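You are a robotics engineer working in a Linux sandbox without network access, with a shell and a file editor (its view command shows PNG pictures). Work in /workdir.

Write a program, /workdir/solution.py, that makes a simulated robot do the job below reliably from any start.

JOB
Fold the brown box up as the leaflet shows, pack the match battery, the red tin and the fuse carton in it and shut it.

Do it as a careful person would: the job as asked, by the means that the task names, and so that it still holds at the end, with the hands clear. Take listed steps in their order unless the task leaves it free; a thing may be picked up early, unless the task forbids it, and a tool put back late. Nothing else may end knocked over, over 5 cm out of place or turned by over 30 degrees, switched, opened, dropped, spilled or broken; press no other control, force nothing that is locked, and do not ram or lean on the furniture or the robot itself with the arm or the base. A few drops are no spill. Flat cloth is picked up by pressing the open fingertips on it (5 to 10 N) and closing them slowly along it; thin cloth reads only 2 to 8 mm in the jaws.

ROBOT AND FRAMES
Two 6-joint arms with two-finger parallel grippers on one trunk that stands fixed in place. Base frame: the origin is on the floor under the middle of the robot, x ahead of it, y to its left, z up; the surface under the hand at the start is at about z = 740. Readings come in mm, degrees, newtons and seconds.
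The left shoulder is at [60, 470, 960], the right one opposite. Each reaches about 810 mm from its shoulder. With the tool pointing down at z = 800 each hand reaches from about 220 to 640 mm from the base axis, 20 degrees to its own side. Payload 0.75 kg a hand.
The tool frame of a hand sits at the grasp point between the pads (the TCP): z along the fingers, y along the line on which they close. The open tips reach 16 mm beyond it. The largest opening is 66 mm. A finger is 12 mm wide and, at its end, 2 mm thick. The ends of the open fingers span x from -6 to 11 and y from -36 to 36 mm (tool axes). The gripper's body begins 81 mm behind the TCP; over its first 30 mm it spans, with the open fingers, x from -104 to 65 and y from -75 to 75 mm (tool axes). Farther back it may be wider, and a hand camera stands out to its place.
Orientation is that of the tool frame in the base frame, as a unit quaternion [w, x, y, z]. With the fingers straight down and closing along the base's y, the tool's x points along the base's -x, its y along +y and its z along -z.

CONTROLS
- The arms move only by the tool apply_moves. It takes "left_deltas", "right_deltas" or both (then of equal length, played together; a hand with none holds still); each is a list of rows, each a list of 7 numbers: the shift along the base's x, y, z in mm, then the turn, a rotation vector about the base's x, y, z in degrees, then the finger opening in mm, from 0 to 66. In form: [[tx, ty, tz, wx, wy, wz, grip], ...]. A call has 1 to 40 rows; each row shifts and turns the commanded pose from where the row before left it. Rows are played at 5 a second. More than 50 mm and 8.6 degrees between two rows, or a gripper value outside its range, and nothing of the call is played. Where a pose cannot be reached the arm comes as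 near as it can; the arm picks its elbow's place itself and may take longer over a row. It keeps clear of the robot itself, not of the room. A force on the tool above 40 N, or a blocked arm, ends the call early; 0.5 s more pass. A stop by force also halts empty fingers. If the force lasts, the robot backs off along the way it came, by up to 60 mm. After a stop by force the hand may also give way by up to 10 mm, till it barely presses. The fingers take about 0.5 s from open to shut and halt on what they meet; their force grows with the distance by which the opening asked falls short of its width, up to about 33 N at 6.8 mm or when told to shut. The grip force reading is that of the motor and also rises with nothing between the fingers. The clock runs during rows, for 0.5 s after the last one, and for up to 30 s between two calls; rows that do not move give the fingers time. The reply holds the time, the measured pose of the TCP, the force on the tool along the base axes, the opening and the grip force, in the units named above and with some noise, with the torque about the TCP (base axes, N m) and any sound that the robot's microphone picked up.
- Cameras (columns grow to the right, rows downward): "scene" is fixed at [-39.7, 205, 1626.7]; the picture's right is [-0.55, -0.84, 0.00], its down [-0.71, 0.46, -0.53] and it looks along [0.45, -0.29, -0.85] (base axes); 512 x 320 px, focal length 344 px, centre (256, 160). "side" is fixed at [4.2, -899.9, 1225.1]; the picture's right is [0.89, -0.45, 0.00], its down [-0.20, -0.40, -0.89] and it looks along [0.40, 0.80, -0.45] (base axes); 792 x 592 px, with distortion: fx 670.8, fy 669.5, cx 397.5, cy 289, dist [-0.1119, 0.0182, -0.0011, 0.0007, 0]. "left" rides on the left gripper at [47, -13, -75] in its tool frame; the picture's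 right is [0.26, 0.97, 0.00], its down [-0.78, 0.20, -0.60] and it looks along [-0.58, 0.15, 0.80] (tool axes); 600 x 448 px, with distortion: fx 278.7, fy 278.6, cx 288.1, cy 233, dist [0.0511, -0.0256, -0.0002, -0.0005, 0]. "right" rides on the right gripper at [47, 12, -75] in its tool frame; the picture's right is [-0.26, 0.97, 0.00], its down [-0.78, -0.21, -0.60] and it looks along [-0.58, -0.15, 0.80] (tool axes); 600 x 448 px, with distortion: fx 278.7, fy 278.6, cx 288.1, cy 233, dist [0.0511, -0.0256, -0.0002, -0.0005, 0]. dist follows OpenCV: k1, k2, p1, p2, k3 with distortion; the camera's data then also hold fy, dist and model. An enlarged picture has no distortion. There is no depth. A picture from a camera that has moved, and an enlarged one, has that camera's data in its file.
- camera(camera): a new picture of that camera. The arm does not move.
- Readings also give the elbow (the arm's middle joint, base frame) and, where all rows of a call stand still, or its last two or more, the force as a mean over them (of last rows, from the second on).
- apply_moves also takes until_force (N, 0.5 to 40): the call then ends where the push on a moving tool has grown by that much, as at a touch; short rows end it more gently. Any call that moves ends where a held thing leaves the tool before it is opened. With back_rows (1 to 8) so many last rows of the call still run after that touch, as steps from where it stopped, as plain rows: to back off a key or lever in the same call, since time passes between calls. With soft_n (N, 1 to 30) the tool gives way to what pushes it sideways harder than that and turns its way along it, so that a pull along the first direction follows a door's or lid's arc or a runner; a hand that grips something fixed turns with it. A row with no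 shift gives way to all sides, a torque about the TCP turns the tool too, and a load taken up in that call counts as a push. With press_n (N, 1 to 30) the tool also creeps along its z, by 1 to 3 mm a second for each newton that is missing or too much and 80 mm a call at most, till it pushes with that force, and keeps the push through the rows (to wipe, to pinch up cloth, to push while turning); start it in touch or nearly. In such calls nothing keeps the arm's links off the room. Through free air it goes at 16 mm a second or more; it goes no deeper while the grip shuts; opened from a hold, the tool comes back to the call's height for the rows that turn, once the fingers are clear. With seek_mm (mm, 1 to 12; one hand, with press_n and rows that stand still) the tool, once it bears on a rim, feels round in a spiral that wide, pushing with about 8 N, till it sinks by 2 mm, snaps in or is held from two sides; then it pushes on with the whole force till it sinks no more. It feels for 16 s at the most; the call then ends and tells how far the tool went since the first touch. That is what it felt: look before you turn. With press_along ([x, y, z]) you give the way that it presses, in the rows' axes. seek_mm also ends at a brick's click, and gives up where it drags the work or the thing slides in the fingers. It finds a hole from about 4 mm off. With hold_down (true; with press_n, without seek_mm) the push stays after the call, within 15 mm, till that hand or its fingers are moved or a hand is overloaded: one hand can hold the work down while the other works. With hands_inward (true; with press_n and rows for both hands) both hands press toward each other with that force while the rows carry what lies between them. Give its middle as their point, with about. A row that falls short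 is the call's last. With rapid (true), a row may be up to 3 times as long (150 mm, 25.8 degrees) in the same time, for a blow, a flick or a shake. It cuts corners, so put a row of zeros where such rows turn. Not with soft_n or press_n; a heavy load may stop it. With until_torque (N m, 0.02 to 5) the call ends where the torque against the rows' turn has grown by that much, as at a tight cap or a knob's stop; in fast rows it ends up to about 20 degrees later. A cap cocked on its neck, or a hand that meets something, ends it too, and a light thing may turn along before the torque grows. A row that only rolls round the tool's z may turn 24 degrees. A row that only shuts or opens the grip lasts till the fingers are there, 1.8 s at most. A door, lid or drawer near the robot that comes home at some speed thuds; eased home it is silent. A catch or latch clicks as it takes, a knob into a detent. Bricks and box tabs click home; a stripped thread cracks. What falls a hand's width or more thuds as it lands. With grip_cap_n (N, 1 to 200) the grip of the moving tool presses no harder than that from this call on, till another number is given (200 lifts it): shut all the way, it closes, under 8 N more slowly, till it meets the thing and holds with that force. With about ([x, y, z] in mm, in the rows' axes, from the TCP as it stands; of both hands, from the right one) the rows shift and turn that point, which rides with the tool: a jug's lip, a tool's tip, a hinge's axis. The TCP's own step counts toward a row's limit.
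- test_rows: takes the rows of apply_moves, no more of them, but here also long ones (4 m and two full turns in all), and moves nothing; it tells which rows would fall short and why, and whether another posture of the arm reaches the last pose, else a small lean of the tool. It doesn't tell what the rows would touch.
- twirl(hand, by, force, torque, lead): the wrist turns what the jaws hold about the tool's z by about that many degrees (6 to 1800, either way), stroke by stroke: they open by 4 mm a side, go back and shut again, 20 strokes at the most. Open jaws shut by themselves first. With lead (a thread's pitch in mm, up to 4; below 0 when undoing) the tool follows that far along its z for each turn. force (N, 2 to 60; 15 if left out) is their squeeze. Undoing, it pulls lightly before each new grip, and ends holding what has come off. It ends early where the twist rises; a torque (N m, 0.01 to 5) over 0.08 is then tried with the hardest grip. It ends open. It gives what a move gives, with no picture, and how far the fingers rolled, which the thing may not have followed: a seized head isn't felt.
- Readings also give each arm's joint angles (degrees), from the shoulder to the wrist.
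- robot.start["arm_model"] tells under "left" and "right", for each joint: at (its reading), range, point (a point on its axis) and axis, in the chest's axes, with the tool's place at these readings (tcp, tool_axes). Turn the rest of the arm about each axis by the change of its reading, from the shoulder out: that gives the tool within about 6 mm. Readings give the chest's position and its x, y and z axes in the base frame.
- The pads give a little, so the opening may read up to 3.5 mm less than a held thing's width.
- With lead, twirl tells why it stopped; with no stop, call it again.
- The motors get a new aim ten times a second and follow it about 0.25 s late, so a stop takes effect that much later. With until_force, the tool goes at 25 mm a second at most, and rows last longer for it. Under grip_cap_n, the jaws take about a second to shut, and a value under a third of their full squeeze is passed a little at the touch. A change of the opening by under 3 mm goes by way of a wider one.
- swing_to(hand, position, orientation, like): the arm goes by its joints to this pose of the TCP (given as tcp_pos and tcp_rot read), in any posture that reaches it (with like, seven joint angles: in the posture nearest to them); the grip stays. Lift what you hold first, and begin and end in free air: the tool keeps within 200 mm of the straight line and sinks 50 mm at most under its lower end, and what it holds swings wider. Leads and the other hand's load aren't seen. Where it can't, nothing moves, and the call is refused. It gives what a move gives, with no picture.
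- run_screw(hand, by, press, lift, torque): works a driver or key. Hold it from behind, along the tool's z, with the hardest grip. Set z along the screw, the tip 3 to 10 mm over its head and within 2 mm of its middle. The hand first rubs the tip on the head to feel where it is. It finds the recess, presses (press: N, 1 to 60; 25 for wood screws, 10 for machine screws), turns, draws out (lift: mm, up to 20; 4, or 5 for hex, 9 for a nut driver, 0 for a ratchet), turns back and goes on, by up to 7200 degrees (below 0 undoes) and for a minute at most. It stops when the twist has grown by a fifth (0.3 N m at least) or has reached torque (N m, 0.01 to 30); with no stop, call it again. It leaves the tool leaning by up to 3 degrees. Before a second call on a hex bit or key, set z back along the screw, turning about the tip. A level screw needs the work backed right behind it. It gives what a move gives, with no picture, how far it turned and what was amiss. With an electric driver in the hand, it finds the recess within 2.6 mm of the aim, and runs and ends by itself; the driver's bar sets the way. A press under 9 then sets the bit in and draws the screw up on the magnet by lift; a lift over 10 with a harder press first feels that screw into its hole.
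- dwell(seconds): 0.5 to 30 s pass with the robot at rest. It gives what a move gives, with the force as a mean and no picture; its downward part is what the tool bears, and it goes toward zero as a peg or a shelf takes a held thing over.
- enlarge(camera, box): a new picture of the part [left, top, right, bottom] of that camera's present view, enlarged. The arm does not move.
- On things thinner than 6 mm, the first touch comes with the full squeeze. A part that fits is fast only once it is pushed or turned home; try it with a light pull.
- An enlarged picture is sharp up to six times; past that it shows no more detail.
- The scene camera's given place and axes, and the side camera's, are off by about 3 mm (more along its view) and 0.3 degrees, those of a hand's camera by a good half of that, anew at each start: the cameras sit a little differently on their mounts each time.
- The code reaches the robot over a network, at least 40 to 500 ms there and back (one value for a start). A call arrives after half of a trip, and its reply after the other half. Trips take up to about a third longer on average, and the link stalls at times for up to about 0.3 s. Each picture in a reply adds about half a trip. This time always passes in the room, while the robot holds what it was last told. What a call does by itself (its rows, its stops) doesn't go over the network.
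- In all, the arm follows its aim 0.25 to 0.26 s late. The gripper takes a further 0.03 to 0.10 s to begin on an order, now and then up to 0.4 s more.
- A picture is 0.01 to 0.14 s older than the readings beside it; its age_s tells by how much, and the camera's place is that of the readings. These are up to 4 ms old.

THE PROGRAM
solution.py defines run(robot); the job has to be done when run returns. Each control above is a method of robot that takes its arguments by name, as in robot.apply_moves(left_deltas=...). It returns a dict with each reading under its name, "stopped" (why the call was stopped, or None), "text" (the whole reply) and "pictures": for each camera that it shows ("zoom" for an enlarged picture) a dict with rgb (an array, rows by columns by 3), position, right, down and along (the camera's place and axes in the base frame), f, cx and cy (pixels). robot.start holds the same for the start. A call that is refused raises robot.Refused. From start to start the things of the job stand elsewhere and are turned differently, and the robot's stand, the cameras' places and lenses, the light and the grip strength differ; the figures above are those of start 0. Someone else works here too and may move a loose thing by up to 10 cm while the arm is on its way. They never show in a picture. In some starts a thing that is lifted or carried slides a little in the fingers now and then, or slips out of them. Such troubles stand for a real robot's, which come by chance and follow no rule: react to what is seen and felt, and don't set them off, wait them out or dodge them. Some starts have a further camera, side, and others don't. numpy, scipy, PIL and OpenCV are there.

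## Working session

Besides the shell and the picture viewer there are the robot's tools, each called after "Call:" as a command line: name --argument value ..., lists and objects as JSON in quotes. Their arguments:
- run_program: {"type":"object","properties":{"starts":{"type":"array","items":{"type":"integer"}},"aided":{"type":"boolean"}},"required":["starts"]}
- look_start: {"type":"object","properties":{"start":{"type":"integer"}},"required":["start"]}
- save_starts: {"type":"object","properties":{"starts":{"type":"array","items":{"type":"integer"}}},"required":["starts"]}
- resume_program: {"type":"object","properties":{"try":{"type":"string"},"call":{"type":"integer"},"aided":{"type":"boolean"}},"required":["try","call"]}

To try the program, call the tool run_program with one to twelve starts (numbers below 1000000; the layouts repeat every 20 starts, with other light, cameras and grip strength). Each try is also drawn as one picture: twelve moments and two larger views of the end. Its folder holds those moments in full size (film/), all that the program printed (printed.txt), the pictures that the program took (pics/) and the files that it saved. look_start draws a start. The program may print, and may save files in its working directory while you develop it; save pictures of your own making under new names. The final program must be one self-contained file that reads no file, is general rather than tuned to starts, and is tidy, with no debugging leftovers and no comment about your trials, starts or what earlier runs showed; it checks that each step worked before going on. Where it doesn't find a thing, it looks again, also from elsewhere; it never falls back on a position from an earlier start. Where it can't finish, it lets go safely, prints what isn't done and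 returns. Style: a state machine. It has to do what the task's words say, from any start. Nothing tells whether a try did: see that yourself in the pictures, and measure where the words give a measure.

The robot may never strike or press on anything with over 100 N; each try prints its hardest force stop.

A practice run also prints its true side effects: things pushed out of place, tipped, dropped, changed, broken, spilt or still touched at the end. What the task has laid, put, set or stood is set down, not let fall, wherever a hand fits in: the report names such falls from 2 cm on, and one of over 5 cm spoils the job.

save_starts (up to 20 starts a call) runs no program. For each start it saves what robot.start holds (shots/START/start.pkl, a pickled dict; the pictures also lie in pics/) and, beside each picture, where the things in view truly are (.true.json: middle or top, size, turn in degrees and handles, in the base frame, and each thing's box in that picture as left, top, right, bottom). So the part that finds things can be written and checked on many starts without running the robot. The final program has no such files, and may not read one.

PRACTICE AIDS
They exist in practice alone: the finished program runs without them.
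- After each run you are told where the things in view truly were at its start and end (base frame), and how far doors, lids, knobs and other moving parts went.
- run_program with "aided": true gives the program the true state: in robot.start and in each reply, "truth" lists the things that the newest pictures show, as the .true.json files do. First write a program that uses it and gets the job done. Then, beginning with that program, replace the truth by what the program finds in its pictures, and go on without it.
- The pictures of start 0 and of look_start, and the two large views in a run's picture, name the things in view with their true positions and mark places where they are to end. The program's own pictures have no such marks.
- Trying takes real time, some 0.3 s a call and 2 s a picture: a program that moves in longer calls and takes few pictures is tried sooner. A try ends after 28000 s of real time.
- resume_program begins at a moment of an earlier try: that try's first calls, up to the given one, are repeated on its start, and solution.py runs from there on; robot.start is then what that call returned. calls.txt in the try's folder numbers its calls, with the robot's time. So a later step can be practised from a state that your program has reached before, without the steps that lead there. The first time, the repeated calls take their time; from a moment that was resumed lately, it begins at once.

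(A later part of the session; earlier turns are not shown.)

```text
truly, at the end (base frame, mm): brown box middle [362.0, 42.0, 741.0], turned -173.0 degrees; match battery middle [372.0, 4.0, 752.0], turned -84.0 degrees; brown box inside top [363.0, 40.0, 743.0], turned -173.0 degrees; red tin middle [318.0, 58.0, 754.0], turned 126.0 degrees; fuse carton middle [397.0, 68.0, 753.0], turned -173.0 degrees; brown box wall top middle [352.0, 124.0, 792.0], turned to 92.0 degrees (shut 90.0, open 0.0); brown box front wall middle [352.0, 128.0, 767.0], turned to 89.4 degrees (shut 90.0, open 0.0); brown box right front ear middle [280.0, 115.0, 767.0], turned to 89.6 degrees (shut 90.0, open 0.0); brown box inner wall middle [353.0, 121.0, 767.0], turned to 87.2 degrees (shut 90.0, open 0.0); brown box lid flap middle [353.0, 116.0, 765.0], turned to 85.3 degrees (shut 90.0, open 0.0); brown box left front ear middle [424.0, 133.0, 767.0], turned to 89.6 degrees (shut 90.0, open 0.0); brown box lid middle [363.0, 35.0, 789.0], turned to 94.4 degrees (shut 90.0, open 0.0); brown box right side middle [262.0, 29.0, 767.0], turned to 89.7 degrees (shut 90.0, open 0.0); brown box right lid wing middle [269.0, 26.0, 770.0], turned to 96.0 degrees (shut 90.0, open 0.0); brown box left side middle [463.0, 54.0, 767.0], turned to 89.7 degrees (shut 90.0, open 0.0); brown box left lid wing middle [458.0, 49.0, 770.0], turned to 94.8 degrees (shut 90.0, open 0.0)
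truly, parts that move: brown box right side turns from 90 (shut) to 0 (open) degrees: 0 at the start, 0 to 150.1 on the way, 89.7 at the end; brown box front wall turns from 90 (shut) to 0 (open) degrees: -0 at the start, -5.1 to 90.5 on the way, 89.4 at the end; brown box back wall turns from 90 (shut) to 0 (open) degrees: -0 at the start, -1.6 to 90.5 on the way, 87.7 at the end; brown box wall top turns from 90 (shut) to 0 (open) degrees: -0 at the start, -0.7 to 93.5 on the way, 92 at the end; brown box right front ear turns from 90 (shut) to 0 (open) degrees: -0 at the start, -33 to 158.7 on the way, 89.6 at the end; brown box right back ear turns from 90 (shut) to 0 (open) degrees: 0 at the start, -33.3 to 161.8 on the way, 89.5 at the end; brown box left side turns from 90 (shut) to 0 (open) degrees: 0 at the start, 0 to 143.9 on the way, 89.7 at the end; brown box inner wall turns from 90 (shut) to 0 (open) degrees: -0 at the start, -0.1 to 126.3 on the way, 87.2 at the end
At 0 s: find the blank
At 71 s: make room for folding
At 144 s: make room for folding
At 144 s: raise the far side wall
At 252 s: raise the far side wall
At 327 s: raise the near side wall
At 435 s: raise the near side wall
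At 489 s: turn the four ears in
At 635 s: crease the inner wall
At 713 s: roll the front wall over and lock it
At 869 s: raise the far wing
At 966 s: raise the near wing
At 1083 s: raise the near wing
At 1143 s: raise the flap
At 1239 s: pack the battery, the tin and the carton
At 1276 s: pack the battery, the tin and the carton
At 1302 s: pack the battery, the tin and the carton
At 1329 s: pack the battery, the tin and the carton
At 1350 s: shut the lid
The box is folded, packed and shut.

start 96: the program ran to its end; ended at 1264 s after 750 calls; force stops 1, the hardest at 42 N; side effects: none; picture: runs/102_start96/film.png
truly, at the start (base frame, mm): brown box middle [486.0, -243.0, 741.0], turned -180.0 degrees; match battery middle [323.0, 105.0, 749.0], turned 88.0 degrees; brown box inside top [486.0, -245.0, 743.0], turned -180.0 degrees; red tin middle [508.0, 18.0, 751.0], turned 37.0 degrees; fuse carton middle [536.0, 133.0, 750.0], turned 169.0 degrees; brown box right front ear middle [359.0, -131.0, 741.0], turned to -0.0 degrees (shut 90.0, open 0.0); brown box right side middle [359.0, -244.0, 741.0], turned to 0.0 degrees (shut 90.0, open 0.0); brown box front wall middle [486.0, -131.0, 741.0], turned to -0.0 degrees (shut 90.0, open 0.0); brown box wall top middle [486.0, -102.0, 741.0], turned to -0.0 degrees (shut 90.0, open 0.0); brown box right back ear middle [360.0, -355.0, 741.0], turned to 0.0 degrees (shut 90.0, open 0.0); brown box inner wall middle [486.0, -74.0, 741.0], turned to -0.0 degrees (shut 90.0, open 0.0); brown box back wall middle [487.0, -356.0, 741.0], turned to -0.0 degrees (shut 90.0, open 0.0); brown box left front ear middle [613.0, -131.0, 741.0], turned to -0.0 degrees (shut 90.0, open 0.0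); brown box right lid wing middle [370.0, -466.0, 741.0], turned to 0.0 degrees (shut 90.0, open 0.0); brown box left side middle [614.0, -243.0, 741.0], turned to 0.0 degrees (shut 90.0, open 0.0)
truly, at the end (base frame, mm): brown box middle [349.0, 70.0, 741.0], turned -173.0 degrees; match battery middle [352.0, 29.0, 752.0], turned 97.0 degrees; brown box inside top [349.0, 68.0, 743.0], turned -173.0 degrees; red tin middle [307.0, 86.0, 754.0], turned 36.0 degrees; fuse carton middle [387.0, 95.0, 753.0], turned -172.0 degrees; brown box wall top middle [339.0, 153.0, 793.0], turned to 77.8 degrees (shut 90.0, open 0.0); brown box front wall middle [338.0, 156.0, 767.0], turned to 89.6 degrees (shut 90.0, open 0.0); brown box inner wall middle [339.0, 149.0, 769.0], turned to 101.2 degrees (shut 90.0, open 0.0); brown box right front ear middle [267.0, 144.0, 767.0], turned to 89.6 degrees (shut 90.0, open 0.0); brown box lid flap middle [340.0, 144.0, 771.0], turned to 87.1 degrees (shut 90.0, open 0.0); brown box left front ear middle [411.0, 162.0, 767.0], turned to 89.6 degrees (shut 90.0, open 0.0); brown box lid middle [350.0, 63.0, 792.0], turned to 92.7 degrees (shut 90.0, open 0.0); brown box right lid wing middle [254.0, 54.0, 772.0], turned to 91.9 degrees (shut 90.0, open 0.0); brown box right side middle [248.0, 57.0, 767.0], turned to 89.3 degrees (shut 90.0, open 0.0); brown box left lid wing middle [447.0, 78.0, 772.0], turned to 87.9 degrees (shut 90.0, open 0.0); brown box left side middle [450.0, 83.0, 767.0], turned to 89.7 degrees (shut 90.0, open 0.0)
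truly, parts that move: brown box right front ear turns from 90 (shut) to 0 (open) degrees: -0 at the start, -22.5 to 160.4 on the way, 89.6 at the end; brown box right side turns from 90 (shut) to 0 (open) degrees: 0 at the start, 0 to 146.2 on the way, 89.3 at the end; brown box front wall turns from 90 (shut) to 0 (open) degrees: -0 at the start, -4.3 to 90.6 on the way, 89.6 at the end; brown box wall top turns from 90 (shut) to 0 (open) degrees: -0 at the start, -0.7 to 80.2 on the way, 77.8 at the end; brown box right back ear turns from 90 (shut) to 0 (open) degrees: 0 at the start, -22.5 to 161.6 on the way, 89.4 at the end; brown box inner wall turns from 90 (shut) to 0 (open) degrees: -0 at the start, -0.1 to 134 on the way, 101.2 at the end; brown box back wall turns from 90 (shut) to 0 (open) degrees: -0 at the start, -1.6 to 90.5 on the way, 87.5 at the end; brown box left front ear turns from 90 (shut) to 0 (open) degrees: -0 at the start, -20.6 to 158.3 on the way, 89.6 at the end
At 0 s: find the blank
At 54 s: make room for folding
At 114 s: make room for folding
At 135 s: make room for folding
At 150 s: make room for folding
At 170 s: make room for folding
At 170 s: raise the far side wall
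At 254 s: raise the far side wall
At 322 s: raise the far side wall
At 322 s: raise the near side wall
At 416 s: raise the near side wall
At 466 s: raise the near side wall
At 466 s: turn the four ears in
At 594 s: crease the inner wall
At 657 s: roll the front wall over and lock it
At 792 s: raise the far wing
At 825 s: raise the far wing
At 891 s: raise the near wing
At 989 s: raise the flap
At 1050 s: pack the battery, the tin and the carton
At 1079 s: pack the battery, the tin and the carton
At 1127 s: pack the battery, the tin and the carton
At 1149 s: pack the battery, the tin and the carton
At 1166 s: shut the lid
The box is folded, packed and shut.

start 97: the program ran to its end; ended at 1151 s after 772 calls; force stops 4, the hardest at 43 N; side effects: none; picture: runs/102_start97/film.png
truly, at the start (base frame, mm): brown box middle [431.0, -230.0, 741.0], turned 159.0 degrees; match battery middle [319.0, 161.0, 749.0], turned -108.0 degrees; brown box inside top [430.0, -232.0, 743.0], turned 159.0 degrees; red tin middle [365.0, 40.0, 751.0], turned -36.0 degrees; fuse carton middle [468.0, 88.0, 750.0], turned -73.0 degrees; brown box back wall middle [391.0, -335.0, 741.0], turned to -0.0 degrees (shut 90.0, open 0.0); brown box left side middle [550.0, -276.0, 741.0], turned to 0.0 degrees (shut 90.0, open 0.0); brown box left back ear middle [509.0, -380.0, 741.0], turned to 0.0 degrees (shut 90.0, open 0.0); brown box front wall middle [472.0, -125.0, 741.0], turned to -0.0 degrees (shut 90.0, open 0.0); brown box right side middle [312.0, -184.0, 741.0], turned to 0.0 degrees (shut 90.0, open 0.0); brown box wall top middle [482.0, -98.0, 741.0], turned to -0.0 degrees (shut 90.0, open 0.0); brown box left front ear middle [590.0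, -171.0, 741.0], turned to -0.0 degrees (shut 90.0, open 0.0); brown box right back ear middle [272.0, -288.0, 741.0], turned to 0.0 degrees (shut 90.0, open 0.0); brown box lid middle [352.0, -434.0, 741.0], turned to 0.0 degrees (shut 90.0, open 0.0); brown box inner wall middle [492.0, -72.0, 741.0], turned to -0.0 degrees (shut 90.0, open 0.0); brown box right front ear middle [353.0, -79.0, 741.0], turned to -0.0 degrees (shut 90.0, open 0.0)
truly, at the end (base frame, mm): brown box middle [354.0, 68.0, 741.0], turned -172.0 degrees; match battery middle [362.0, 30.0, 752.0], turned -82.0 degrees; brown box inside top [354.0, 66.0, 743.0], turned -172.0 degrees; red tin middle [310.0, 85.0, 754.0], turned -37.0 degrees; fuse carton middle [387.0, 94.0, 753.0], turned 8.0 degrees; brown box wall top middle [342.0, 150.0, 793.0], turned to 86.7 degrees (shut 90.0, open 0.0); brown box front wall middle [342.0, 154.0, 767.0], turned to 89.4 degrees (shut 90.0, open 0.0); brown box right front ear middle [270.0, 140.0, 767.0], turned to 89.6 degrees (shut 90.0, open 0.0); brown box inner wall middle [343.0, 147.0, 768.0], turned to 92.5 degrees (shut 90.0, open 0.0); brown box lid flap middle [343.0, 142.0, 769.0], turned to 86.8 degrees (shut 90.0, open 0.0); brown box left front ear middle [414.0, 160.0, 767.0], turned to 89.6 degrees (shut 90.0, open 0.0); brown box lid middle [354.0, 61.0, 791.0], turned to 93.0 degrees (shut 90.0, open 0.0); brown box right lid wing middle [259.0, 51.0, 771.0], turned to 92.7 degrees (shut 90.0, open 0.0); brown box right side middle [253.0, 54.0, 767.0], turned to 89.4 degrees (shut 90.0, open 0.0); brown box left lid wing middle [451.0, 77.0, 771.0], turned to 88.0 degrees (shut 90.0, open 0.0); brown box left side middle [454.0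, 82.0, 767.0], turned to 89.4 degrees (shut 90.0, open 0.0)
truly, parts that move: brown box back wall turns from 90 (shut) to 0 (open) degrees: -0 at the start, -1.7 to 90.5 on the way, 87.9 at the end; brown box left side turns from 90 (shut) to 0 (open) degrees: 0 at the start, 0 to 148.1 on the way, 89.4 at the end; brown box left back ear turns from 90 (shut) to 0 (open) degrees: 0 at the start, -27.2 to 160.3 on the way, 89.5 at the end; brown box front wall turns from 90 (shut) to 0 (open) degrees: -0 at the start, -5 to 90.6 on the way, 89.4 at the end; brown box right side turns from 90 (shut) to 0 (open) degrees: 0 at the start, 0 to 147.4 on the way, 89.4 at the end; brown box wall top turns from 90 (shut) to 0 (open) degrees: -0 at the start, -0.7 to 87.5 on the way, 86.7 at the end; brown box left front ear turns from 90 (shut) to 0 (open) degrees: -0 at the start, -26.8 to 155.8 on the way, 89.6 at the end; brown box right back ear turns from 90 (shut) to 0 (open) degrees: 0 at the start, -11.2 to 161.4 on the way, 89.5 at the end
At 0 s: find the blank
At 52 s: make room for folding
At 96 s: make room for folding
At 113 s: make room for folding
At 131 s: make room for folding
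At 131 s: raise the far side wall
At 199 s: raise the far side wall
At 257 s: raise the near side wall
At 344 s: raise the near side wall
At 395 s: turn the four ears in
At 511 s: crease the inner wall
At 570 s: roll the front wall over and lock it
At 683 s: raise the far wing
At 707 s: raise the far wing
At 784 s: raise the near wing
At 832 s: raise the near wing
At 904 s: raise the flap
At 959 s: pack the battery, the tin and the carton
Setback: the match battery was missed
At 989 s: pack the battery, the tin and the carton
At 1012 s: pack the battery, the tin and the carton
At 1031 s: pack the battery, the tin and the carton
At 1047 s: pack the battery, the tin and the carton
At 1062 s: shut the lid
The box is folded, packed and shut.
```

```bash
cd /workdir; sed -n '/^class Roll/,$p' src/e_fold.py; sed -n '/^def press_on/,/^def drag/p;/^def pin/,/^def twist/p' src/*.py | head -90; cat mk.sh rs.sh fin.sh
```

```text
class Roll:
    """The left hand rolls the front wall over the ears, and the right one presses its tabs home."""

    ALONG = 52
    # The angles of the front, top and inner wall, the outer finger's height, the push down and inward.
    # The front wall stays short of upright until the inner one has drawn the side walls in by their ears.
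    WAY_OVER = [((72, 4, 60), 44, 0, 1), ((80, 6, 62), 41, 0, 2), ((83, 7, 72), 38, 0, 1),
                ((83, 9, 91), 33, 5, 0), ((83, 12, 104), 25, 8, 0), ((83, 14, 114), 16, 12, 0),
                ((85, 16, 120), 14, 12, 1), ((87, 24, 123), 14, 11, 1), ((89, 35, 124), 14, 9, 1),
                ((90, 47, 123), 14, 7, 1), ((90, 58, 122), 14, 6, 0)]

    def __init__(self, link, box):
        self.link, self.left, self.right, self.box = link, link.left, link.right, box
        self.out = box.way(0, 1)
        self.straight = self.left.easiest(box.at(0, 86, 20), upright(box.way(1, 0)))
        self.side = np.sign(self.straight[:, 1] @ self.out)

    def on(self, angles, name, v):
        return self.box.bent(**dict(zip(FRONT, angles))).on(name, self.ALONG, v, 0)

    def bearing(self, angles):
        """Where the finger nearer the box's middle bears on the inner wall.

        While it alone lifts the front wall, it grips only if it bears near the crease.
        """
        return self.on(angles, "inner", np.interp(angles[0], (60, 70, 90), (170, 187, 185)))

    def pushing(self, angles, lean, gap, force=(0, 0, 0), rows=1):
        return Goal(self.bearing(angles), leaning(self.straight, -self.out, lean), gap,
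                    force, tool=TIP - self.side * gap / 2 * Y, rows=rows)

    def astride(self, angles, height, down, inward):
        span = self.on(angles, "front", 86.5 + height) - self.bearing(angles)
        gap = norm(span) + np.interp(sum(angles), (180, 200, 215, 240), (0, 2, 2, -2))
        return self.pushing(angles, atan2(-span[2], span @ self.out), gap, -down * Z - inward * self.out, 3)

    def push_up(self):
        """Get under the inner wall from behind, and push the front wall up by it."""
        hand, rest = self.left, vec(*[self.box.angle[name] for name in FRONT])

        def lean(angles):
            return np.clip(176 - sum(angles), 12, 42)

        first, slope = self.pushing(rest, lean(rest), 0), max(90, rest.sum())
        behind = first.point + 18 * (sin(slope) * self.out - cos(slope) * Z)
        if not hand.travel(behind - 30 * first.turn[:, 2], first.turn, 0, first.tool):
            raise Trouble("the way to the inner wall is blocked")
        hand.settle(behind, first.turn, first.tool, within=2.5)
        note("behind", hand, first.tool)  #D
        hand.move(first, step=5)
        way = [(front, 9, max(rest[1:].sum(), np.interp(front, (0, 13, 32), (58, 77, 90))) - 9)
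               for front in np.linspace(rest[0] + 2, max(59, rest[0] + 6), 12)]
        gaps = np.interp(range(12), (3, 11), (0, OPEN))
        for part in np.split(np.arange(12), 3):
            hand.move(*[self.pushing(way[i], lean(way[i]), gaps[i]) for i in part], step=5, swing=3)
            note("up", hand, self.pushing(way[0], 0, hand.gap).tool); say("     plan", np.round(way[part[-1]]), self.box.local(self.bearing(way[part[-1]])))  #D
        hand.move(self.pushing(way[-1], 42, OPEN), swing=4)
        note("behind the front", hand, self.pushing(way[0], 0, hand.gap).tool)  #D

    def roll_over(self):
        """Tells whether the fingers close on the doubled wall."""
        for goal in self.WAY_OVER:
            self.left.push(self.astride(*goal), persist=True)
            note("roll", self.left, self.pushing(goal[0], 0, self.left.gap).tool); say("     plan", goal, self.box.local(self.astride(*goal).point))  #D
        self.left.push(Goal(grip=0, rows=3))
        note("rolled", self.left)  #D
        return 4 < self.left.gap < 14

    def lock(self):
        """Tells whether the tabs clicked home."""
        left, right, clicks = self.left, self.right, self.link.clicks
        spot, turn = self.box.at(-86, 82, 57), leaning(upright(self.out), self.out, 20)
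        right.move(Goal(self.box.at(-92, -35, 85), turn, 10), Goal(spot + 20 * Z))
        right.settle(spot + 8 * Z, turn)
        left.push(Goal(grip=0, rows=5), grip_cap_n=9)
        right.push(Goal(spot))

        def press(force):
            right.bear(Goal(vec(*spot[:2], right.at()[2]), turn, force=-25 * Z, rows=2))
            right.push(Goal(force=-force * Z), Goal(force=-force * Z, rows=2))
            note(f"press {force}", right)  #D

        for force in (36, 42, 46):
            press(force)
            if self.link.clicks == clicks:
                left.bear(Goal(left.at() - 3 * Z, force=-16 * Z, rows=3))
                note("draw", left)  #D
            if self.link.clicks > clicks:
                break
        press(28)
        self.stand_on_top()       # the tabs take a little before the wall's top lies level
        for _ in range(2):
            left.push(Goal(force=-30 * Z, rows=3))
            note("draw top", left)  #D
            press(36)
        for hand in (left, right):
            hand.let_go(rise=10)
        right.rise(TABLE + 110)
        return self.link.clicks > clicks

    def stand_on_top(self):
        """The left fingers leave the doubled wall and stand on it, toward its inner edge."""
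        hand = self.left
        spot = vec(*hand.at(TIP - 20 * Z)[:2], TABLE + 55) - 1.5 * self.out
        hand.let_go(24, 2)
        hand.rise(spot[2] + 30)
        hand.move(Goal(spot + 24 * Z, self.straight, 0, rows=3))
        hand.settle(spot + 8 * Z, self.straight)
        hand.push(Goal(spot, rows=2))
        note("draw on top", hand)  #D
def press_on(hand, spot, turn, gap, force, confirm=lambda: None):
    """Stand both fingertips on a spot and press."""
    hand.travel(spot + 30 * Z - 35 * turn[:, 2], turn, gap)
    confirm()
    hand.settle(spot + 12 * Z, turn, within=3)
    hand.push(Goal(spot + Z), Goal(force=-force * Z, rows=2))
    note("pressed", hand)  #D


def pin(hand, spot, toward, lean, gap):
def pin(hand, spot, toward, lean, gap):
    press_on(hand, spot, leaning(upright(toward), toward, lean), gap, 20)
    press_on(hand, spot, leaning(upright(toward), toward, lean), gap, 20)




def drag(hand, shift, force):
def drag(hand, shift, force):
    """Draw the thing that the fingertips press on along the table."""
    first, turn = hand.at(), hand.actual(hand.aim)[1]
    stages = int(np.ceil(norm(shift) / 70))
    for part in [*(np.arange(stages) + 1) / stages, 1]:
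        here = hand.at()
        way = (first + shift * part - here) * [1, 1, 0]
        if norm(way) > 5:
            push = force * (.4 * unit(way) - Z)
            hand.bear(Goal(here, force=push, rows=2), Goal(here + way, turn, force=push),
                      step=10, friction=True)
            note("dragged", hand)  #D
    hand.bear(Goal(hand.at(), force=-.6 * force * Z, rows=2))
    hand.let_go()
    hand.rise(first[2] + 65)


class Roll:
    """The left hand rolls the front wall over the ears, and the right one presses its tabs home."""

    ALONG = 52
    # The angles of the front, top and inner wall, the outer finger's height, the push down and inward.
    # The front wall stays short of upright until the inner one has drawn the side walls in by their ears.
    WAY_OVER = [((72, 4, 60), 44, 0, 1), ((80, 6, 62), 41, 0, 2), ((83, 7, 72), 38, 0, 1),
                ((83, 9, 91), 33, 5, 0), ((83, 12, 104), 25, 8, 0), ((83, 14, 114), 16, 12, 0),
                ((85, 16, 120), 14, 12, 1), ((87, 24, 123), 14, 11, 1), ((89, 35, 124), 14, 9, 1),
                ((90, 47, 123), 14, 7, 1), ((90, 58, 122), 14, 6, 0)]

    def __init__(self, link, box):
        self.link, self.left, self.right, self.box = link, link.left, link.right, box
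        self.out = box.way(0, 1)
        self.straight = self.left.easiest(box.at(0, 86, 20), upright(box.way(1, 0)))
        self.side = np.sign(self.straight[:, 1] @ self.out)

    def on(self, angles, name, v):
        return self.box.bent(**dict(zip(FRONT, angles))).on(name, self.ALONG, v, 0)

    def bearing(self, angles):
        """Where the finger nearer the box's middle bears on the inner wall.

        While it alone lifts the front wall, it grips only if it bears near the crease.
        """
        return self.on(angles, "inner", np.interp(angles[0], (60, 70, 90), (170, 187, 185)))

    def pushing(self, angles, lean, gap, force=(0, 0, 0), rows=1):
        return Goal(self.bearing(angles), leaning(self.straight, -self.out, lean), gap,
                    force, tool=TIP - self.side * gap / 2 * Y, rows=rows)

    def astride(self, angles, height, down, inward):
        span = self.on(angles, "front", 86.5 + height) - self.bearing(angles)
        gap = norm(span) + np.interp(sum(angles), (180, 200, 215, 240), (0, 2, 2, -2))
        return self.pushing(angles, atan2(-span[2], span @ self.out), gap, -down * Z - inward * self.out, 3)

    def push_up(self):
        """Get under the inner wall from behind, and push the front wall up by it."""
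        hand, rest = self.left, vec(*[self.box.angle[name] for name in FRONT])

        def lean(angles):
            return np.clip(176 - sum(angles), 12, 42)

        first, slope = self.pushing(rest, lean(rest), 0), max(90, rest.sum())
        behind = first.point + 18 * (sin(slope) * self.out - cos(slope) * Z)
        if not hand.travel(behind - 30 * first.turn[:, 2], first.turn, 0, first.tool):
            raise Trouble("the way to the inner wall is blocked")
        hand.settle(behind, first.turn, first.tool, within=2.5)
        note("behind", hand, first.tool)  #D
        hand.move(first, step=5)
        way = [(front, 9, max(rest[1:].sum(), np.interp(front, (0, 13, 32), (58, 77, 90))) - 9)
               for front in np.linspace(rest[0] + 2, max(59, rest[0] + 6), 12)]
        gaps = np.interp(range(12), (3, 11), (0, OPEN))
        for part in np.split(np.arange(12), 3):
            hand.move(*[self.pushing(way[i], lean(way[i]), gaps[i]) for i in part], step=5, swing=3)
# usage: sh mk.sh [STOP] [run call]
cd /workdir/src; cat a_*.py b_*.py c_*.py d_*.py e_*.py f_*.py g_*.py z_dev.py > ../solution.py; cd ..
[ -n "$1" ] && echo "STOP='$1'" >> solution.py
[ -n "$2" ] && echo "RESUME=('$2',$3)" >> solution.py
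python3 -m py_compile solution.py; python3 -m pyflakes solution.py 2>/dev/null | head
sh mk.sh ''; echo "RESUME={958.8:('096_start65',641),1037.4:('096_start65',685),1096.0:('096_start62',635),1068.2:('096_start73',617)}" >> solution.py
# final build: no dev lines
cd /workdir/src; cat a_*.py b_*.py c_*.py d_*.py e_*.py f_*.py g_*.py | grep -v '#D$' > ../solution.py; cd ..
python3 -m py_compile solution.py; python3 -m pyflakes solution.py 2>/dev/null | head; awk 'length>110{print FILENAME": "FNR" long "length}' solution.py; grep -n "say(\|note(\|#D" solution.py
```

```bash
cd /workdir; cat src/c_arm.py; cat src/z_dev.py | head -120
```

```text
# ---------------------------------------------------------------- arms

JOINTS = [0, 1, 3, 4, 5, 6]                               # the readings that belong to real joints
JOINT_RANGE = vec([-175, 175], [-104, 69], [22, 178], [-175, 175], [-105, 124], [-172, 172])
JOINT_SLACK = vec(.15, .65, .42, .2, .3, .22)             # how far friction lets a joint trail
JOINT_STIFFNESS = vec(90, 330, 300, 35, 150, 10)          # N m per radian
UPPER_ARM, FOREARM, WRIST = vec(59.55, 0, 300), 300.0, 200.0
TIP = vec(2.5, 0, 16)                                     # between the fingertips, in tool axes
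OPEN = 66.0
FULL_GRIP = 200

# A hand's errors: of its joint readings, of its shoulder's place, of its camera's place and aim,
# and the pixels by which its pictures make the card look wider.
OFFSETS, STAND, MOUNT, AIM, BLOOM = slice(0, 6), slice(6, 9), slice(9, 12), slice(12, 15), 15
ERROR_SPREAD = vec(1.2, .7, .7, 3, 3, 3, 6, 6, 2, 1.2, 1.2, 2, .25, .25, .1, 1)


@dataclass
class Goal:
    """The tool's point `tool` at `point`; what is left out stays as it is.

    The tool then pushes with `force` at its point `bearing` and twists with `torque` (N m).
    """
    point: np.ndarray = None
    turn: np.ndarray = None
    grip: float = None
    force: np.ndarray = (0, 0, 0)
    torque: np.ndarray = (0, 0, 0)
    tool: np.ndarray = tuple(TIP)
    bearing: np.ndarray = None
    rows: int = 1


class Arm:
    """Kinematics and elasticity of one arm."""

    def __init__(self, name, model, chest):
        self.name = name
        self.sign = 1 if name == "right" else -1
        self.shoulder = chest + vec(*model["point"][0][:2], 0)

    def chain(self, q):
        """The tool's place and turn, and a point and the axis of each joint."""
        s = self.sign
        waist = about_z(s * q[0])
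        elbow = self.shoulder + waist @ about_y(q[1]) @ UPPER_ARM
        forearm = waist @ about_y(q[1] + q[2])
        wrist = elbow + FOREARM * forearm[:, 2]
        rolled = forearm @ about_z(s * q[3])
        turn = rolled @ about_y(q[4]) @ about_z(s * q[5])
        points = np.array([self.shoulder, self.shoulder, elbow, wrist, wrist, wrist])
        axes = np.array([s * Z, waist[:, 1], waist[:, 1], s * forearm[:, 2], rolled[:, 1],
                         s * turn[:, 2]])
        return wrist + WRIST * turn[:, 2], turn, points, axes

    def forward(self, q):
        return self.chain(q)[:2]

    def inverse(self, place, turn):
        """The joint angles for a pose of the TCP, or None where it is too far."""
        d = place - WRIST * turn[:, 2] - self.shoulder
        upper, crook = norm(UPPER_ARM), atan2(UPPER_ARM[0], UPPER_ARM[2])
        c = (d @ d - upper ** 2 - FOREARM ** 2) / (2 * upper * FOREARM)
        if abs(c) > 1:
            return None
        bend, waist = np.degrees(np.arccos(c)), atan2(d[1], d[0])
        lift = (atan2(norm(d[:2]), d[2]) - crook
                - atan2(FOREARM * sin(bend), upper + FOREARM * cos(bend)))
        m = (about_z(waist) @ about_y(lift + bend + crook)).T @ turn
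        return vec(self.sign * waist, lift, bend + crook, self.sign * atan2(m[1, 2], m[0, 2]),
                   atan2(norm(m[:2, 2]), m[2, 2]), self.sign * atan2(m[2, 1], -m[2, 0]))

    def give(self, q, point, force, torque):
        """By how much the joints' aims must lead to push and twist like this at a point."""
        _, _, points, axes = self.chain(q)
        moments = np.cross((point - points) / 1000, force) + torque
        return np.degrees((axes * moments).sum(1) / JOINT_STIFFNESS)


class Hand(Arm):
    """Moves one arm, allowing for its joints' offsets, softness and friction."""

    def __init__(self, link, name):
        start = link.robot.start
        super().__init__(name, start["arm_model"][name], vec(*start["chest position"]).round(-1))
        self.link = link
        self.errors = np.zeros(len(ERROR_SPREAD))
        self.grip = min(OPEN, self.gap)
        self.run = np.zeros(6)            # each joint's last travel in one direction
        self.aim = self.strain = self.lead = self.command = None
        self.reckon(self.load())

    def reading(self, what):
        return self.link.reply[f"{self.name}_{what}"]

    @property
    def gap(self):
        return self.reading("finger_gap")

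    @property
    def squeeze(self):
        return self.reading("gripper_force")

    @property
    def pinches(self):
        """Whether there is card between the shut fingers."""
        return .8 < self.gap < 12

    @property
    def force(self):
        return vec(*self.reading("force"))

    @property
    def read_pose(self):
        w, x, y, z = self.reading("tcp_rot")
        return vec(*self.reading("tcp_pos")), Rotation.from_quat([x, y, z, w]).as_matrix()

    @property
    def joints(self):
        read = vec(*self.reading("joint angles"))[JOINTS]
        finer = self.inverse(*self.read_pose)
        return finer if finer is not None and abs(finer - read).max() < 1.5 else read

    def actual(self, joints, errors=None):
        """Where the tool truly is at these joint readings."""
        errors = self.errors if errors is None else errors
        place, turn = self.forward(joints + errors[OFFSETS])
        return place + errors[STAND], turn

    def solve(self, point, turn, tool=TIP):
        """The joint readings at which the tool's point truly lies there, or None."""
        q = self.inverse(point - turn @ tool - self.errors[STAND], turn)
        return None if q is None else q - self.errors[OFFSETS]

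    @property
    def pose(self):
        return self.actual(self.joints)

    def at(self, tool=TIP):
        place, turn = self.pose
        return place + turn @ tool

    def load(self):
        """How far the joints' aims lead them, going by the force reading."""
        q = self.joints
        return self.give(q, self.forward(q)[0], -self.force, -vec(*self.reading("torque")))

    def reckon(self, lead, strain=0):
        """Take the arm to be where it reads, its aim leading by friction and strain."""
        self.aim, self.lead, self.strain = self.joints, lead + np.zeros(6), strain + np.zeros(6)
        self.command = self.aim + self.lead + self.strain

    @staticmethod
    def leeway(q):
        """How far the joints are from the ends of their ranges, and the elbow from straight."""
        return -np.inf if q is None else min(*(q - JOINT_RANGE[:, 0]), *(JOINT_RANGE[:, 1] - q))

    def reaches(self, point, turn, margin=3, tool=TIP):
        return self.leeway(self.solve(point, turn, tool)) > margin

    def leaned_to_reach(self, points, turn, tool=TIP):
        """The turn, tipped away from the shoulder by as much as it takes to reach all points."""
        away = (np.mean(points, 0) - self.shoulder) * [1, 1, 0]
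        for angle in range(0, 55, 3):
            tipped = self.easiest(points[0], leaning(turn, away, angle))
            if all(self.reaches(point, tipped, 6, tool) for point in points):
                return tipped
        raise Trouble(f"the {self.name} hand cannot reach {np.round(points[0])}")

    def steps(self, goal, step, swing):
        """Joint readings on the way to a goal: a straight way, where the joints' ranges allow it."""
        q0 = self.aim
        place, turn0 = self.actual(q0)
        point0 = place + turn0 @ goal.tool
        point1 = point0 if goal.point is None else goal.point
        turn1 = turn0 if goal.turn is None else goal.turn
        q1 = self.solve(point1, turn1, goal.tool)
        if q1 is None:
            raise Trouble(f"the {self.name} hand cannot reach {np.round(point1)}")
        change = turn_vector(turn1 @ turn0.T)
        wide = min(abs(q1[5] - q0[5]), abs(q1[5] - q0[5] + q1[3] - q0[3])) > 100
        angle = max(norm(change), abs(q1[5] - q0[5]) if wide else 0)
        count = int(max(goal.rows, np.ceil(norm(point1 - point0) / step), np.ceil(angle / swing)))
        parts = np.arange(1, count + 1) / count
        by_joints = q0 + (q1 - q0) * parts[:, None]
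        straight = [self.solve(point0 + (point1 - point0) * part,
                               self.actual(q)[1] if wide else turn_by(change * part) @ turn0, goal.tool)
                    for part, q in zip(parts, by_joints)]
        margin = min(2, self.leeway(q0), self.leeway(q1)) - 1
        return zip(parts, straight if all(self.leeway(q) > margin for q in straight) else by_joints)

    def rows(self, goals, step, swing, friction, pace):
        """The rows for some goals, and for each row the goal that it serves."""
        rows, owners = [], []
        place, turn = self.forward(self.command)
        self.run = np.zeros(6)
        for number, goal in enumerate(goals):
            self.grip = self.grip if goal.grip is None else float(np.clip(goal.grip, 0, OPEN))
            bearing = goal.tool if goal.bearing is None else goal.bearing
            strain0, lead0 = self.strain, self.lead
            for part, aim in self.steps(goal, step, swing):
                q = aim + self.errors[OFFSETS]
                tcp, axes = self.forward(q)
                wanted = self.give(q, tcp + axes @ bearing, vec(*goal.force), vec(*goal.torque))
                strain = strain0 + (wanted - strain0) * part
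                change = aim + strain - self.aim - self.strain
                self.run = np.where(self.run * change < 0, change, self.run + change)
                if friction:
                    self.lead = np.clip(self.lead + 8 * change,
                                        np.minimum(-JOINT_SLACK, .7 * self.lead),
                                        np.maximum(JOINT_SLACK, .7 * self.lead))
                else:
                    self.lead = lead0 * (1 - part)
                self.aim, self.strain, self.command = aim, strain, aim + strain + self.lead
                next_place, next_turn = self.forward(self.command)
                shift, change = next_place - place, turn_vector(next_turn @ turn.T)
                count = int(max(1, np.ceil(norm(shift) / 49 / pace), np.ceil(norm(change) / 8.5 / pace)))
                rows += [[*(shift / count).tolist(), *(change / count).tolist(), self.grip]] * count
                owners += [number] * count
                place, turn = next_place, next_turn
        return rows, owners

    def push(self, *goals, step=30, swing=6, friction=False, persist=False, **options):
        """Go on from the last goal, in touch with something. Tells whether all rows ran.

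        With `persist`, a panel that slides out of the fingers does not end the move.
        """
        for _ in range(16):
            rows, owners = self.rows(goals, step, swing, friction, 2 if options.get("rapid") else 1)
            played = self.link.play(self, rows, **options)
            if played == len(rows):
                return True
            self.reckon(self.load())
            if not (persist and self.link.lost_hold):
                break
            goals = goals[owners[played]:]
        return False

    def bear(self, *goals, **options):
        """Like push, but from where the tool is and with the force that it feels now."""
        self.reckon(0, self.load())
        return self.push(*goals, **options)

    def move(self, *goals, **options):
        """Move through free air."""
        done = self.push(*goals, friction=True, **options)
        if done:
            trailing = np.clip(self.command - self.joints, -JOINT_SLACK, JOINT_SLACK)
            self.reckon(np.where(abs(self.run) > 3 * JOINT_SLACK, JOINT_SLACK * np.sign(self.run),
                                 trailing))
        return done

    def settle(self, point, turn, tool=TIP, within=1.5):
        """Move through free air, and correct until the tool is there."""
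        for _ in range(4):
            self.move(Goal(point, turn, tool=tool))
            if norm(self.at(tool) - point) < within:
                break

    def easiest(self, point, turn):
        """Of a turn and the same one with the fingers swapped, that with the wrist less wound up."""
        def winding(choice):
            q = self.solve(point, choice)
            return np.inf if q is None else abs(q[5])
        return min(turn, turn @ about_z(180), key=winding)

    def above(self, point, turn, height, tool=TIP):
        """The spot at a height over a point, drawn in as far as it takes to reach it."""
        spot, home = vec(*point[:2], height), unit((self.shoulder - point) * [1, 1, 0])
        back = next((back for back in range(0, 200, 5) if self.reaches(spot + back * home, turn, 0, tool)), 0)
        return spot + back * home

    def over(self, height):
        """The goal of rising to a height."""
        place, turn = self.actual(self.aim)
        return Goal(self.above(place + turn @ TIP, turn, height))

    def rise(self, height):
        if self.at()[2] < height:
            self.reckon(self.load())
            self.move(self.over(height))

    def travel(self, point, turn, grip=None, tool=TIP):
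        """Go up, across and down to a point. Tells whether the way was free."""
        clear = self.link.clear_height
        goals = [self.over(clear)] if self.at()[2] < clear - 15 else []
        goals += [Goal(self.above(point, turn, max(clear, point[2]), tool), turn, grip, tool=tool),
                  Goal(point, tool=tool)]
        return self.move(*goals, step=45, swing=11, rapid=True, grip_cap_n=FULL_GRIP)

    def let_go(self, grip=None, rise=3):
        """Stop pressing, and open the fingers."""
        self.bear(Goal(self.at() + rise * Z, rows=2), Goal(grip=grip, rows=2), grip_cap_n=FULL_GRIP)

    def stay(self, seconds):
        self.link.reply = self.link.robot.dwell(seconds=seconds)


class Link:
    """The robot and its newest readings."""

    def __init__(self, robot):
        self.robot = robot
        self.reply = robot.start
        self.clear_height = TABLE + 85        # fingertips pass over the box at this height
        self.clicks = 0
        self.left, self.right = Hand(self, "left"), Hand(self, "right")

    @property
    def lost_hold(self):
        return "left the tool" in self.reply["text"]

    def play(self, hand, rows, **options):
        """Tells how many rows were done."""
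        for first in range(0, len(rows), 40):
            self.reply = self.robot.apply_moves(
                **{f"{hand.name}_deltas": rows[first:first + 40]}, **options)
            self.clicks += "".join(re.findall(r"heard:.*", self.reply["text"])).count("click")
            if self.reply["stopped"] or "out of reach" in self.reply["text"]:
                row = re.search(r"row (\d+)", self.reply["text"])
                return min(len(rows), first + int(row[1])) - 1 if row else first
        return len(rows)

import pickle, os, json, sys
np.set_printoptions(precision=1, suppress=True, linewidth=220)
TRUE={'left side':'far side','right side':'near side','left front ear':'far front ear','right front ear':'near front ear','left back ear':'far back ear','right back ear':'near back ear','front wall':'front','wall top':'top','inner wall':'inner','back wall':'back','lid':'lid','left lid wing':'far wing','right lid wing':'near wing','lid flap':'flap'}
OUT=open('dbg.txt','w'); TRACE=open('trace.pkl','wb'); DEV={'n':0,'ang':{},'job':None,'k':0,'last':{}}
def say(*a): print(*a,file=OUT,flush=True)
class Spy:
    def __init__(s,robot): s.r=robot; s.start=robot.start; s.Refused=robot.Refused; s.take(robot.start)
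    def take(s,r):
        if 'clock' in r: DEV['clock']=r['clock']
        for t in r.get('truth',[]):
            if t['name'][10:] in TRUE: DEV['ang'][TRUE[t['name'][10:]]]=t['now']
            else: DEV[t['name']]=t
    def __getattr__(s,k):
        def f(**kw):
            r=getattr(s.r,k)(**kw); DEV['n']+=1; s.take(r)
            j=DEV['job']; TRACE.write(pickle.dumps((DEV['n'],k,kw,{a:b for a,b in r.items() if a not in('pictures','truth','text')},j and [(h.command,h.aim,h.lead,h.strain) for h in (j.left,j.right)]))); TRACE.flush()
            extra=[l for l in r['text'].split('\n') if not l.startswith(('left_','right_','chest','clock','left joints','right joints','stops so far','force stops'))]
            if extra and k=='apply_moves': say('   >>',DEV['n'],' | '.join(extra)[:240])
            return r
        return f
def short(n): return ''.join(w[0] for w in n.split()) if ' ' in n else n
def state(every=False):
    if 'brown box' not in DEV: return ''
    t=DEV['brown box']; a=DEV['ang']; ch={k:v for k,v in a.items() if abs(v-(0 if every else DEV['last'].get(k,0)))>1.5}; DEV['last'].update(ch)
    return ' '.join(f'{short(k)}:{v:.0f}' for k,v in ch.items())+f" | {t['centre'][0]:.0f} {t['centre'][1]:.0f} {t['yaw']%360-180:.0f}"+(f" tilt {t['tilt']}" if t['tilt'] else '')
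def note(tag,hand,tool=TIP):
    b=DEV['job'].box; say(DEV['n'],DEV.get('clock'),hand.name[0].upper(),tag,b.local(hand.at(tool)),'F',(hand.force@about_z(b.yaw)).round(),'g',hand.gap,hand.squeeze,state(),*(['load',hand.load()] if LOAD else []))
def crease_note(s,tag):
    h=s.hand; g=h.gap; M=np.array([s.out,s.axis,Z]); z=h.pose[1][:,2]; H=s.line
    say(DEV['n'],DEV.get('clock'),' ',tag,'in',(M@(h.at(s.inner(g))-H))[::2],'out',(M@(h.at(s.outer(g))-H))[::2],'phi %.0f'%atan2(z@s.out,-z[2]),'F',(M@h.force).round(),'g',g,h.squeeze,state())
Crease.note=crease_note
def slim(v): return dict(rgb=cv2.imencode('.png',v.rgb)[1],hand=v.hand and v.hand.name,**{k:getattr(v,k,None) for k in('focal','middle','distortion','place','axes','joints')})
def keep(job,views,box,guess=None):
    DEV['k']+=1; g=guess or job.box
    pickle.dump(dict(views=[slim(v) for v in views],box=box and vars(box),guess=vars(g),loose=job.loose,errors=[h.errors for h in job.sight.hands],doubt=job.sight.doubt,truth=(DEV.get('brown box'),dict(DEV['ang']))),open(f"look{DEV['k']:02d}.pkl",'wb'))
    say(DEV['n'],DEV.get('clock'),f"LOOK {DEV['k']}",'FAILED' if not box else ' '.join(f'{short(k)}:{v:.0f}' for k,v in box.angle.items() if v)+f' | {box.centre[0]:.1f} {box.centre[1]:.1f} {box.yaw:.1f}','  TRUE',state(True))
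    if guess: say('  L',job.left.errors,'\n  R',job.right.errors)
def item_note(job,it,score,view):
    t=DEV.get(it.name); DEV['k']+=1; pickle.dump(dict(views=[slim(view)],item=vars(it),errors=[h.errors for h in job.sight.hands]),open(f"item{DEV['k']:02d}.pkl",'wb'))
    say(DEV['n'],'SPOT',DEV['k'],it.name,'%.2f'%score,it.centre,'%.0f'%wrap(it.yaw,180),*(['TRUE',t['centre'],wrap(t['yaw']+90*('batt' in it.name),180),t.get('tilt')] if t else []))
def checkpoint(job,state):
    say('=====',DEV['n'],DEV.get('clock'),state.name)
    pickle.dump(dict(state=state.name,box=vars(job.box),seen=[h.name for h in job.seen_by],loose=job.loose,items=[vars(i) for i in job.items],errors=[h.errors for h in job.sight.hands],doubt=job.sight.doubt,clear=job.link.clear_height,mount=[(job.sight.mount[h].place,job.sight.mount[h].axes) for h in job.sight.hands],cams=list(job.link.robot.start['pictures'])),open(f"cp{DEV['n']+BASE:04d}.pkl",'wb'))
    DEV.setdefault('tries',Counter())[state.name]+=1
    return state.name==STOP or (CAP and DEV['tries'][state.name]>{'MAKE_ROOM':10,'PACK':9}.get(state.name,CAP))
def dev_fail(what):
    if FAILS and FAILS[0][0]==what:
        FAILS[0][1]-=1
        if FAILS[0][1]==0: say('FORCED',FAILS.pop(0)); return True
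FAILS=[]; BASE=0; LOAD=False; CAP=6; STOP=None; RESUME=None
def run(robot):
    global BASE,RESUME
    if isinstance(RESUME,dict): RESUME=RESUME[min(RESUME,key=lambda c:abs(c-robot.start['clock']))]
    spy=Spy(robot); state=State.FIND
    if RESUME:
        BASE=RESUME[1]; C=pickle.load(open(f'/workdir/runs/{RESUME[0]}/cp{BASE:04d}.pkl','rb')); S=pickle.load(open(f"/workdir/runs/{RESUME[0]}/start.pkl",'rb'))
        r=spy.dwell(seconds=.5) if 'left_tcp_pos' not in robot.start else robot.start
        spy.start={**S,**{k:v for k,v in r.items() if k!='pictures'}}
    pickle.dump({k:v for k,v in spy.start.items()},open('start.pkl','wb'))
    job=DEV['job']=Job(spy)
    if RESUME:
        state=State[C['state']]; job.box=Box(**C['box']); job.seen_by=[getattr(job,n) for n in C['seen']]; job.loose=C['loose']
        for i,d in zip(job.items,C['items']): i.centre,i.yaw=d['centre'],d['yaw']
        job.left.errors,job.right.errors=C['errors']; job.sight.doubt=C['doubt']; job.link.clear_height=C['clear']
        for h,m in zip(job.sight.hands,C['mount']): job.sight.mount[h].place,job.sight.mount[h].axes=m
    job.run(state)
```

```bash
cd /workdir; sh mk.sh FAR_WING; tail -2 solution.py; grep -n "def upright" -A8 src/a_geom.py; grep -n "def leaning" -A8 src/a_geom.py; sed -n '/^PANELS/,/^]/p;/^PANELS/,/^}/p' src/b_blank.py | head -50; awk '$2>640 && $2<800' runs/102_start96/calls.txt | sed 's/apply_moves/m/;s/ s / /' | tr '\n' ';'
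```

```text
    job.run(state)
STOP='FAR_WING'
77:def upright(x_axis):
78-    """The tool pointing straight down, with its x along x_axis."""
79-    x = unit(np.asarray(x_axis, float) * [1, 1, 0])
80-    return np.column_stack([x, np.cross(-Z, x), -Z])
81-
82-
83-def leaning(turn, toward, angle):
84-    """The tool at `turn`, tipped so that its fingers point by `angle` toward a level direction."""
85-    return turn_by(angle * np.cross(unit(toward), Z)) @ turn
83:def leaning(turn, toward, angle):
84-    """The tool at `turn`, tipped so that its fingers point by `angle` toward a level direction."""
85-    return turn_by(angle * np.cross(unit(toward), Z)) @ turn
86-
PANELS = {
PANELS = {
    "base": Panel(None, (0, 0), (0, 1), symmetric([(101.5, -86.5), (101.5, 86.5)])),
    "base": Panel(None, (0, 0), (0, 1), symmetric([(101.5, -86.5), (101.5, 86.5)])),
    "far side": Panel("base", (101.5, 0), (1, 0), SIDE),
    "far side": Panel("base", (101.5, 0), (1, 0), SIDE),
    "near side": Panel("base", (-101.5, 0), (-1, 0), mirrored(SIDE)),
    "near side": Panel("base", (-101.5, 0), (-1, 0), mirrored(SIDE)),
    "far front ear": Panel("far side", (127, 83), (0, 1), FRONT_EAR),
    "far front ear": Panel("far side", (127, 83), (0, 1), FRONT_EAR),
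    "near front ear": Panel("near side", (-127, 83), (0, 1), mirrored(FRONT_EAR)),
    "near front ear": Panel("near side", (-127, 83), (0, 1), mirrored(FRONT_EAR)),
    "far back ear": Panel("far side", (127, -83), (0, -1), BACK_EAR),
    "far back ear": Panel("far side", (127, -83), (0, -1), BACK_EAR),
    "near back ear": Panel("near side", (-127, -83), (0, -1), mirrored(BACK_EAR)),
    "near back ear": Panel("near side", (-127, -83), (0, -1), mirrored(BACK_EAR)),
    "front": Panel("base", (0, 86.5), (0, 1), symmetric([(102.5, 86.5), (102.5, 137.5)])),
    "front": Panel("base", (0, 86.5), (0, 1), symmetric([(102.5, 86.5), (102.5, 137.5)])),
    "top": Panel("front", (0, 137.5), (0, 1), symmetric([(98.5, 137.5), (98.5, 144.4)])),
    "top": Panel("front", (0, 137.5), (0, 1), symmetric([(98.5, 137.5), (98.5, 144.4)])),
    "inner": Panel("top", (0, 144.4), (0, 1), symmetric(
    "inner": Panel("top", (0, 144.4), (0, 1), symmetric(
        [(98.5, 144.4), (95.7, 194), (73.5, 194), (71.5, 197.3), (41, 197.3), (39, 194)])),
        [(98.5, 144.4), (95.7, 194), (73.5, 194), (71.5, 197.3), (41, 197.3), (39, 194)])),
    "back": Panel("base", (0, -86.5), (0, -1), symmetric([(101.5, -137.6), (101.5, -86.5)])),
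    "back": Panel("base", (0, -86.5), (0, -1), symmetric([(101.5, -137.6), (101.5, -86.5)])),
    "lid": Panel("back", (0, -137.6), (0, -1), symmetric([(97, -301), (97, -137.6)])),
    "lid": Panel("back", (0, -137.6), (0, -1), symmetric([(97, -301), (97, -137.6)])),
    "far wing": Panel("lid", (97, -232), (1, 0), WING),
    "far wing": Panel("lid", (97, -232), (1, 0), WING),
    "near wing": Panel("lid", (-97, -232), (-1, 0), mirrored(WING)),
    "near wing": Panel("lid", (-97, -232), (-1, 0), mirrored(WING)),
    "flap": Panel("lid", (0, -301), (0, -1), symmetric([(80, -344), (91.5, -301)])),
    "flap": Panel("lid", (0, -301), (0, -1), symmetric([(80, -344), (91.5, -301)])),
}
}


@dataclass
class Box:
    centre: np.ndarray    # the middle of the base's underside
    yaw: float
    angle: dict = field(default_factory=lambda: dict.fromkeys(PANELS, 0.0))

    def way(self, u, v, w=0):
        return about_z(self.yaw) @ vec(u, v, w)

    def at(self, u, v, w=0):
        return self.centre + self.way(u, v, w)

386 642.4 m;387 643.8 m;388 645.4 m;389 646.6 m;390 648.3 m;391 649.7 m;392 652.2 m;393 652.5 camera;394 657.0 m;395 657.4 camera;396 661.2 m;397 661.5 camera;398 662.7 m;399 665.0 m;400 669.1 m;401 670.0 m;402 671.0 m;403 672.0 m;404 673.7 m;405 674.9 m;406 678.3 m;407 680.8 m;408 681.1 camera;409 682.8 m;410 683.1 camera;411 685.4 m;412 688.2 m;413 688.5 camera;414 690.2 m;415 690.5 camera;416 691.5 camera;417 694.7 m;418 696.0 m;419 697.4 m;420 699.5 m;421 700.5 m;422 702.0 m;423 704.6 m;424 706.6 m;425 708.8 m;426 710.3 m;427 711.9 m;428 713.2 m;429 714.6 m;430 716.5 m;431 718.4 m;432 719.8 m;433 721.7 m;434 724.1 m;435 725.1 m;436 726.5 m;437 728.0 m;438 730.0 m;439 731.0 m;440 733.1 m;441 735.0 m;442 736.8 m;443 738.2 m;444 739.6 m;445 741.1 m;446 742.5 m;447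 744.9 m;448 745.9 m;449 747.7 m;450 748.6 m;451 749.8 m;452 751.2 m;453 752.6 m;454 753.7 m;455 755.1 m;456 756.8 m;457 758.1 m;458 759.9 m;459 761.3 m;460 762.8 m;461 763.7 m;462 764.7 m;463 765.7 m;464 766.8 m;465 768.2 m;466 769.4 m;467 770.8 m;468 772.1 m;469 773.3 m;470 774.7 m;471 776.2 m;472 777.8 m;473 779.3 m;474 781.1 m;475 782.9 m;476 784.0 m;477 786.4 m;478 789.7 m;479 790.0 camera;480 791.8 m;481 792.0 camera;482 795.1 m;483 795.4 camera;484 796.8 m;485 797.8 m;486 798.7 m;487 799.7 m;
```

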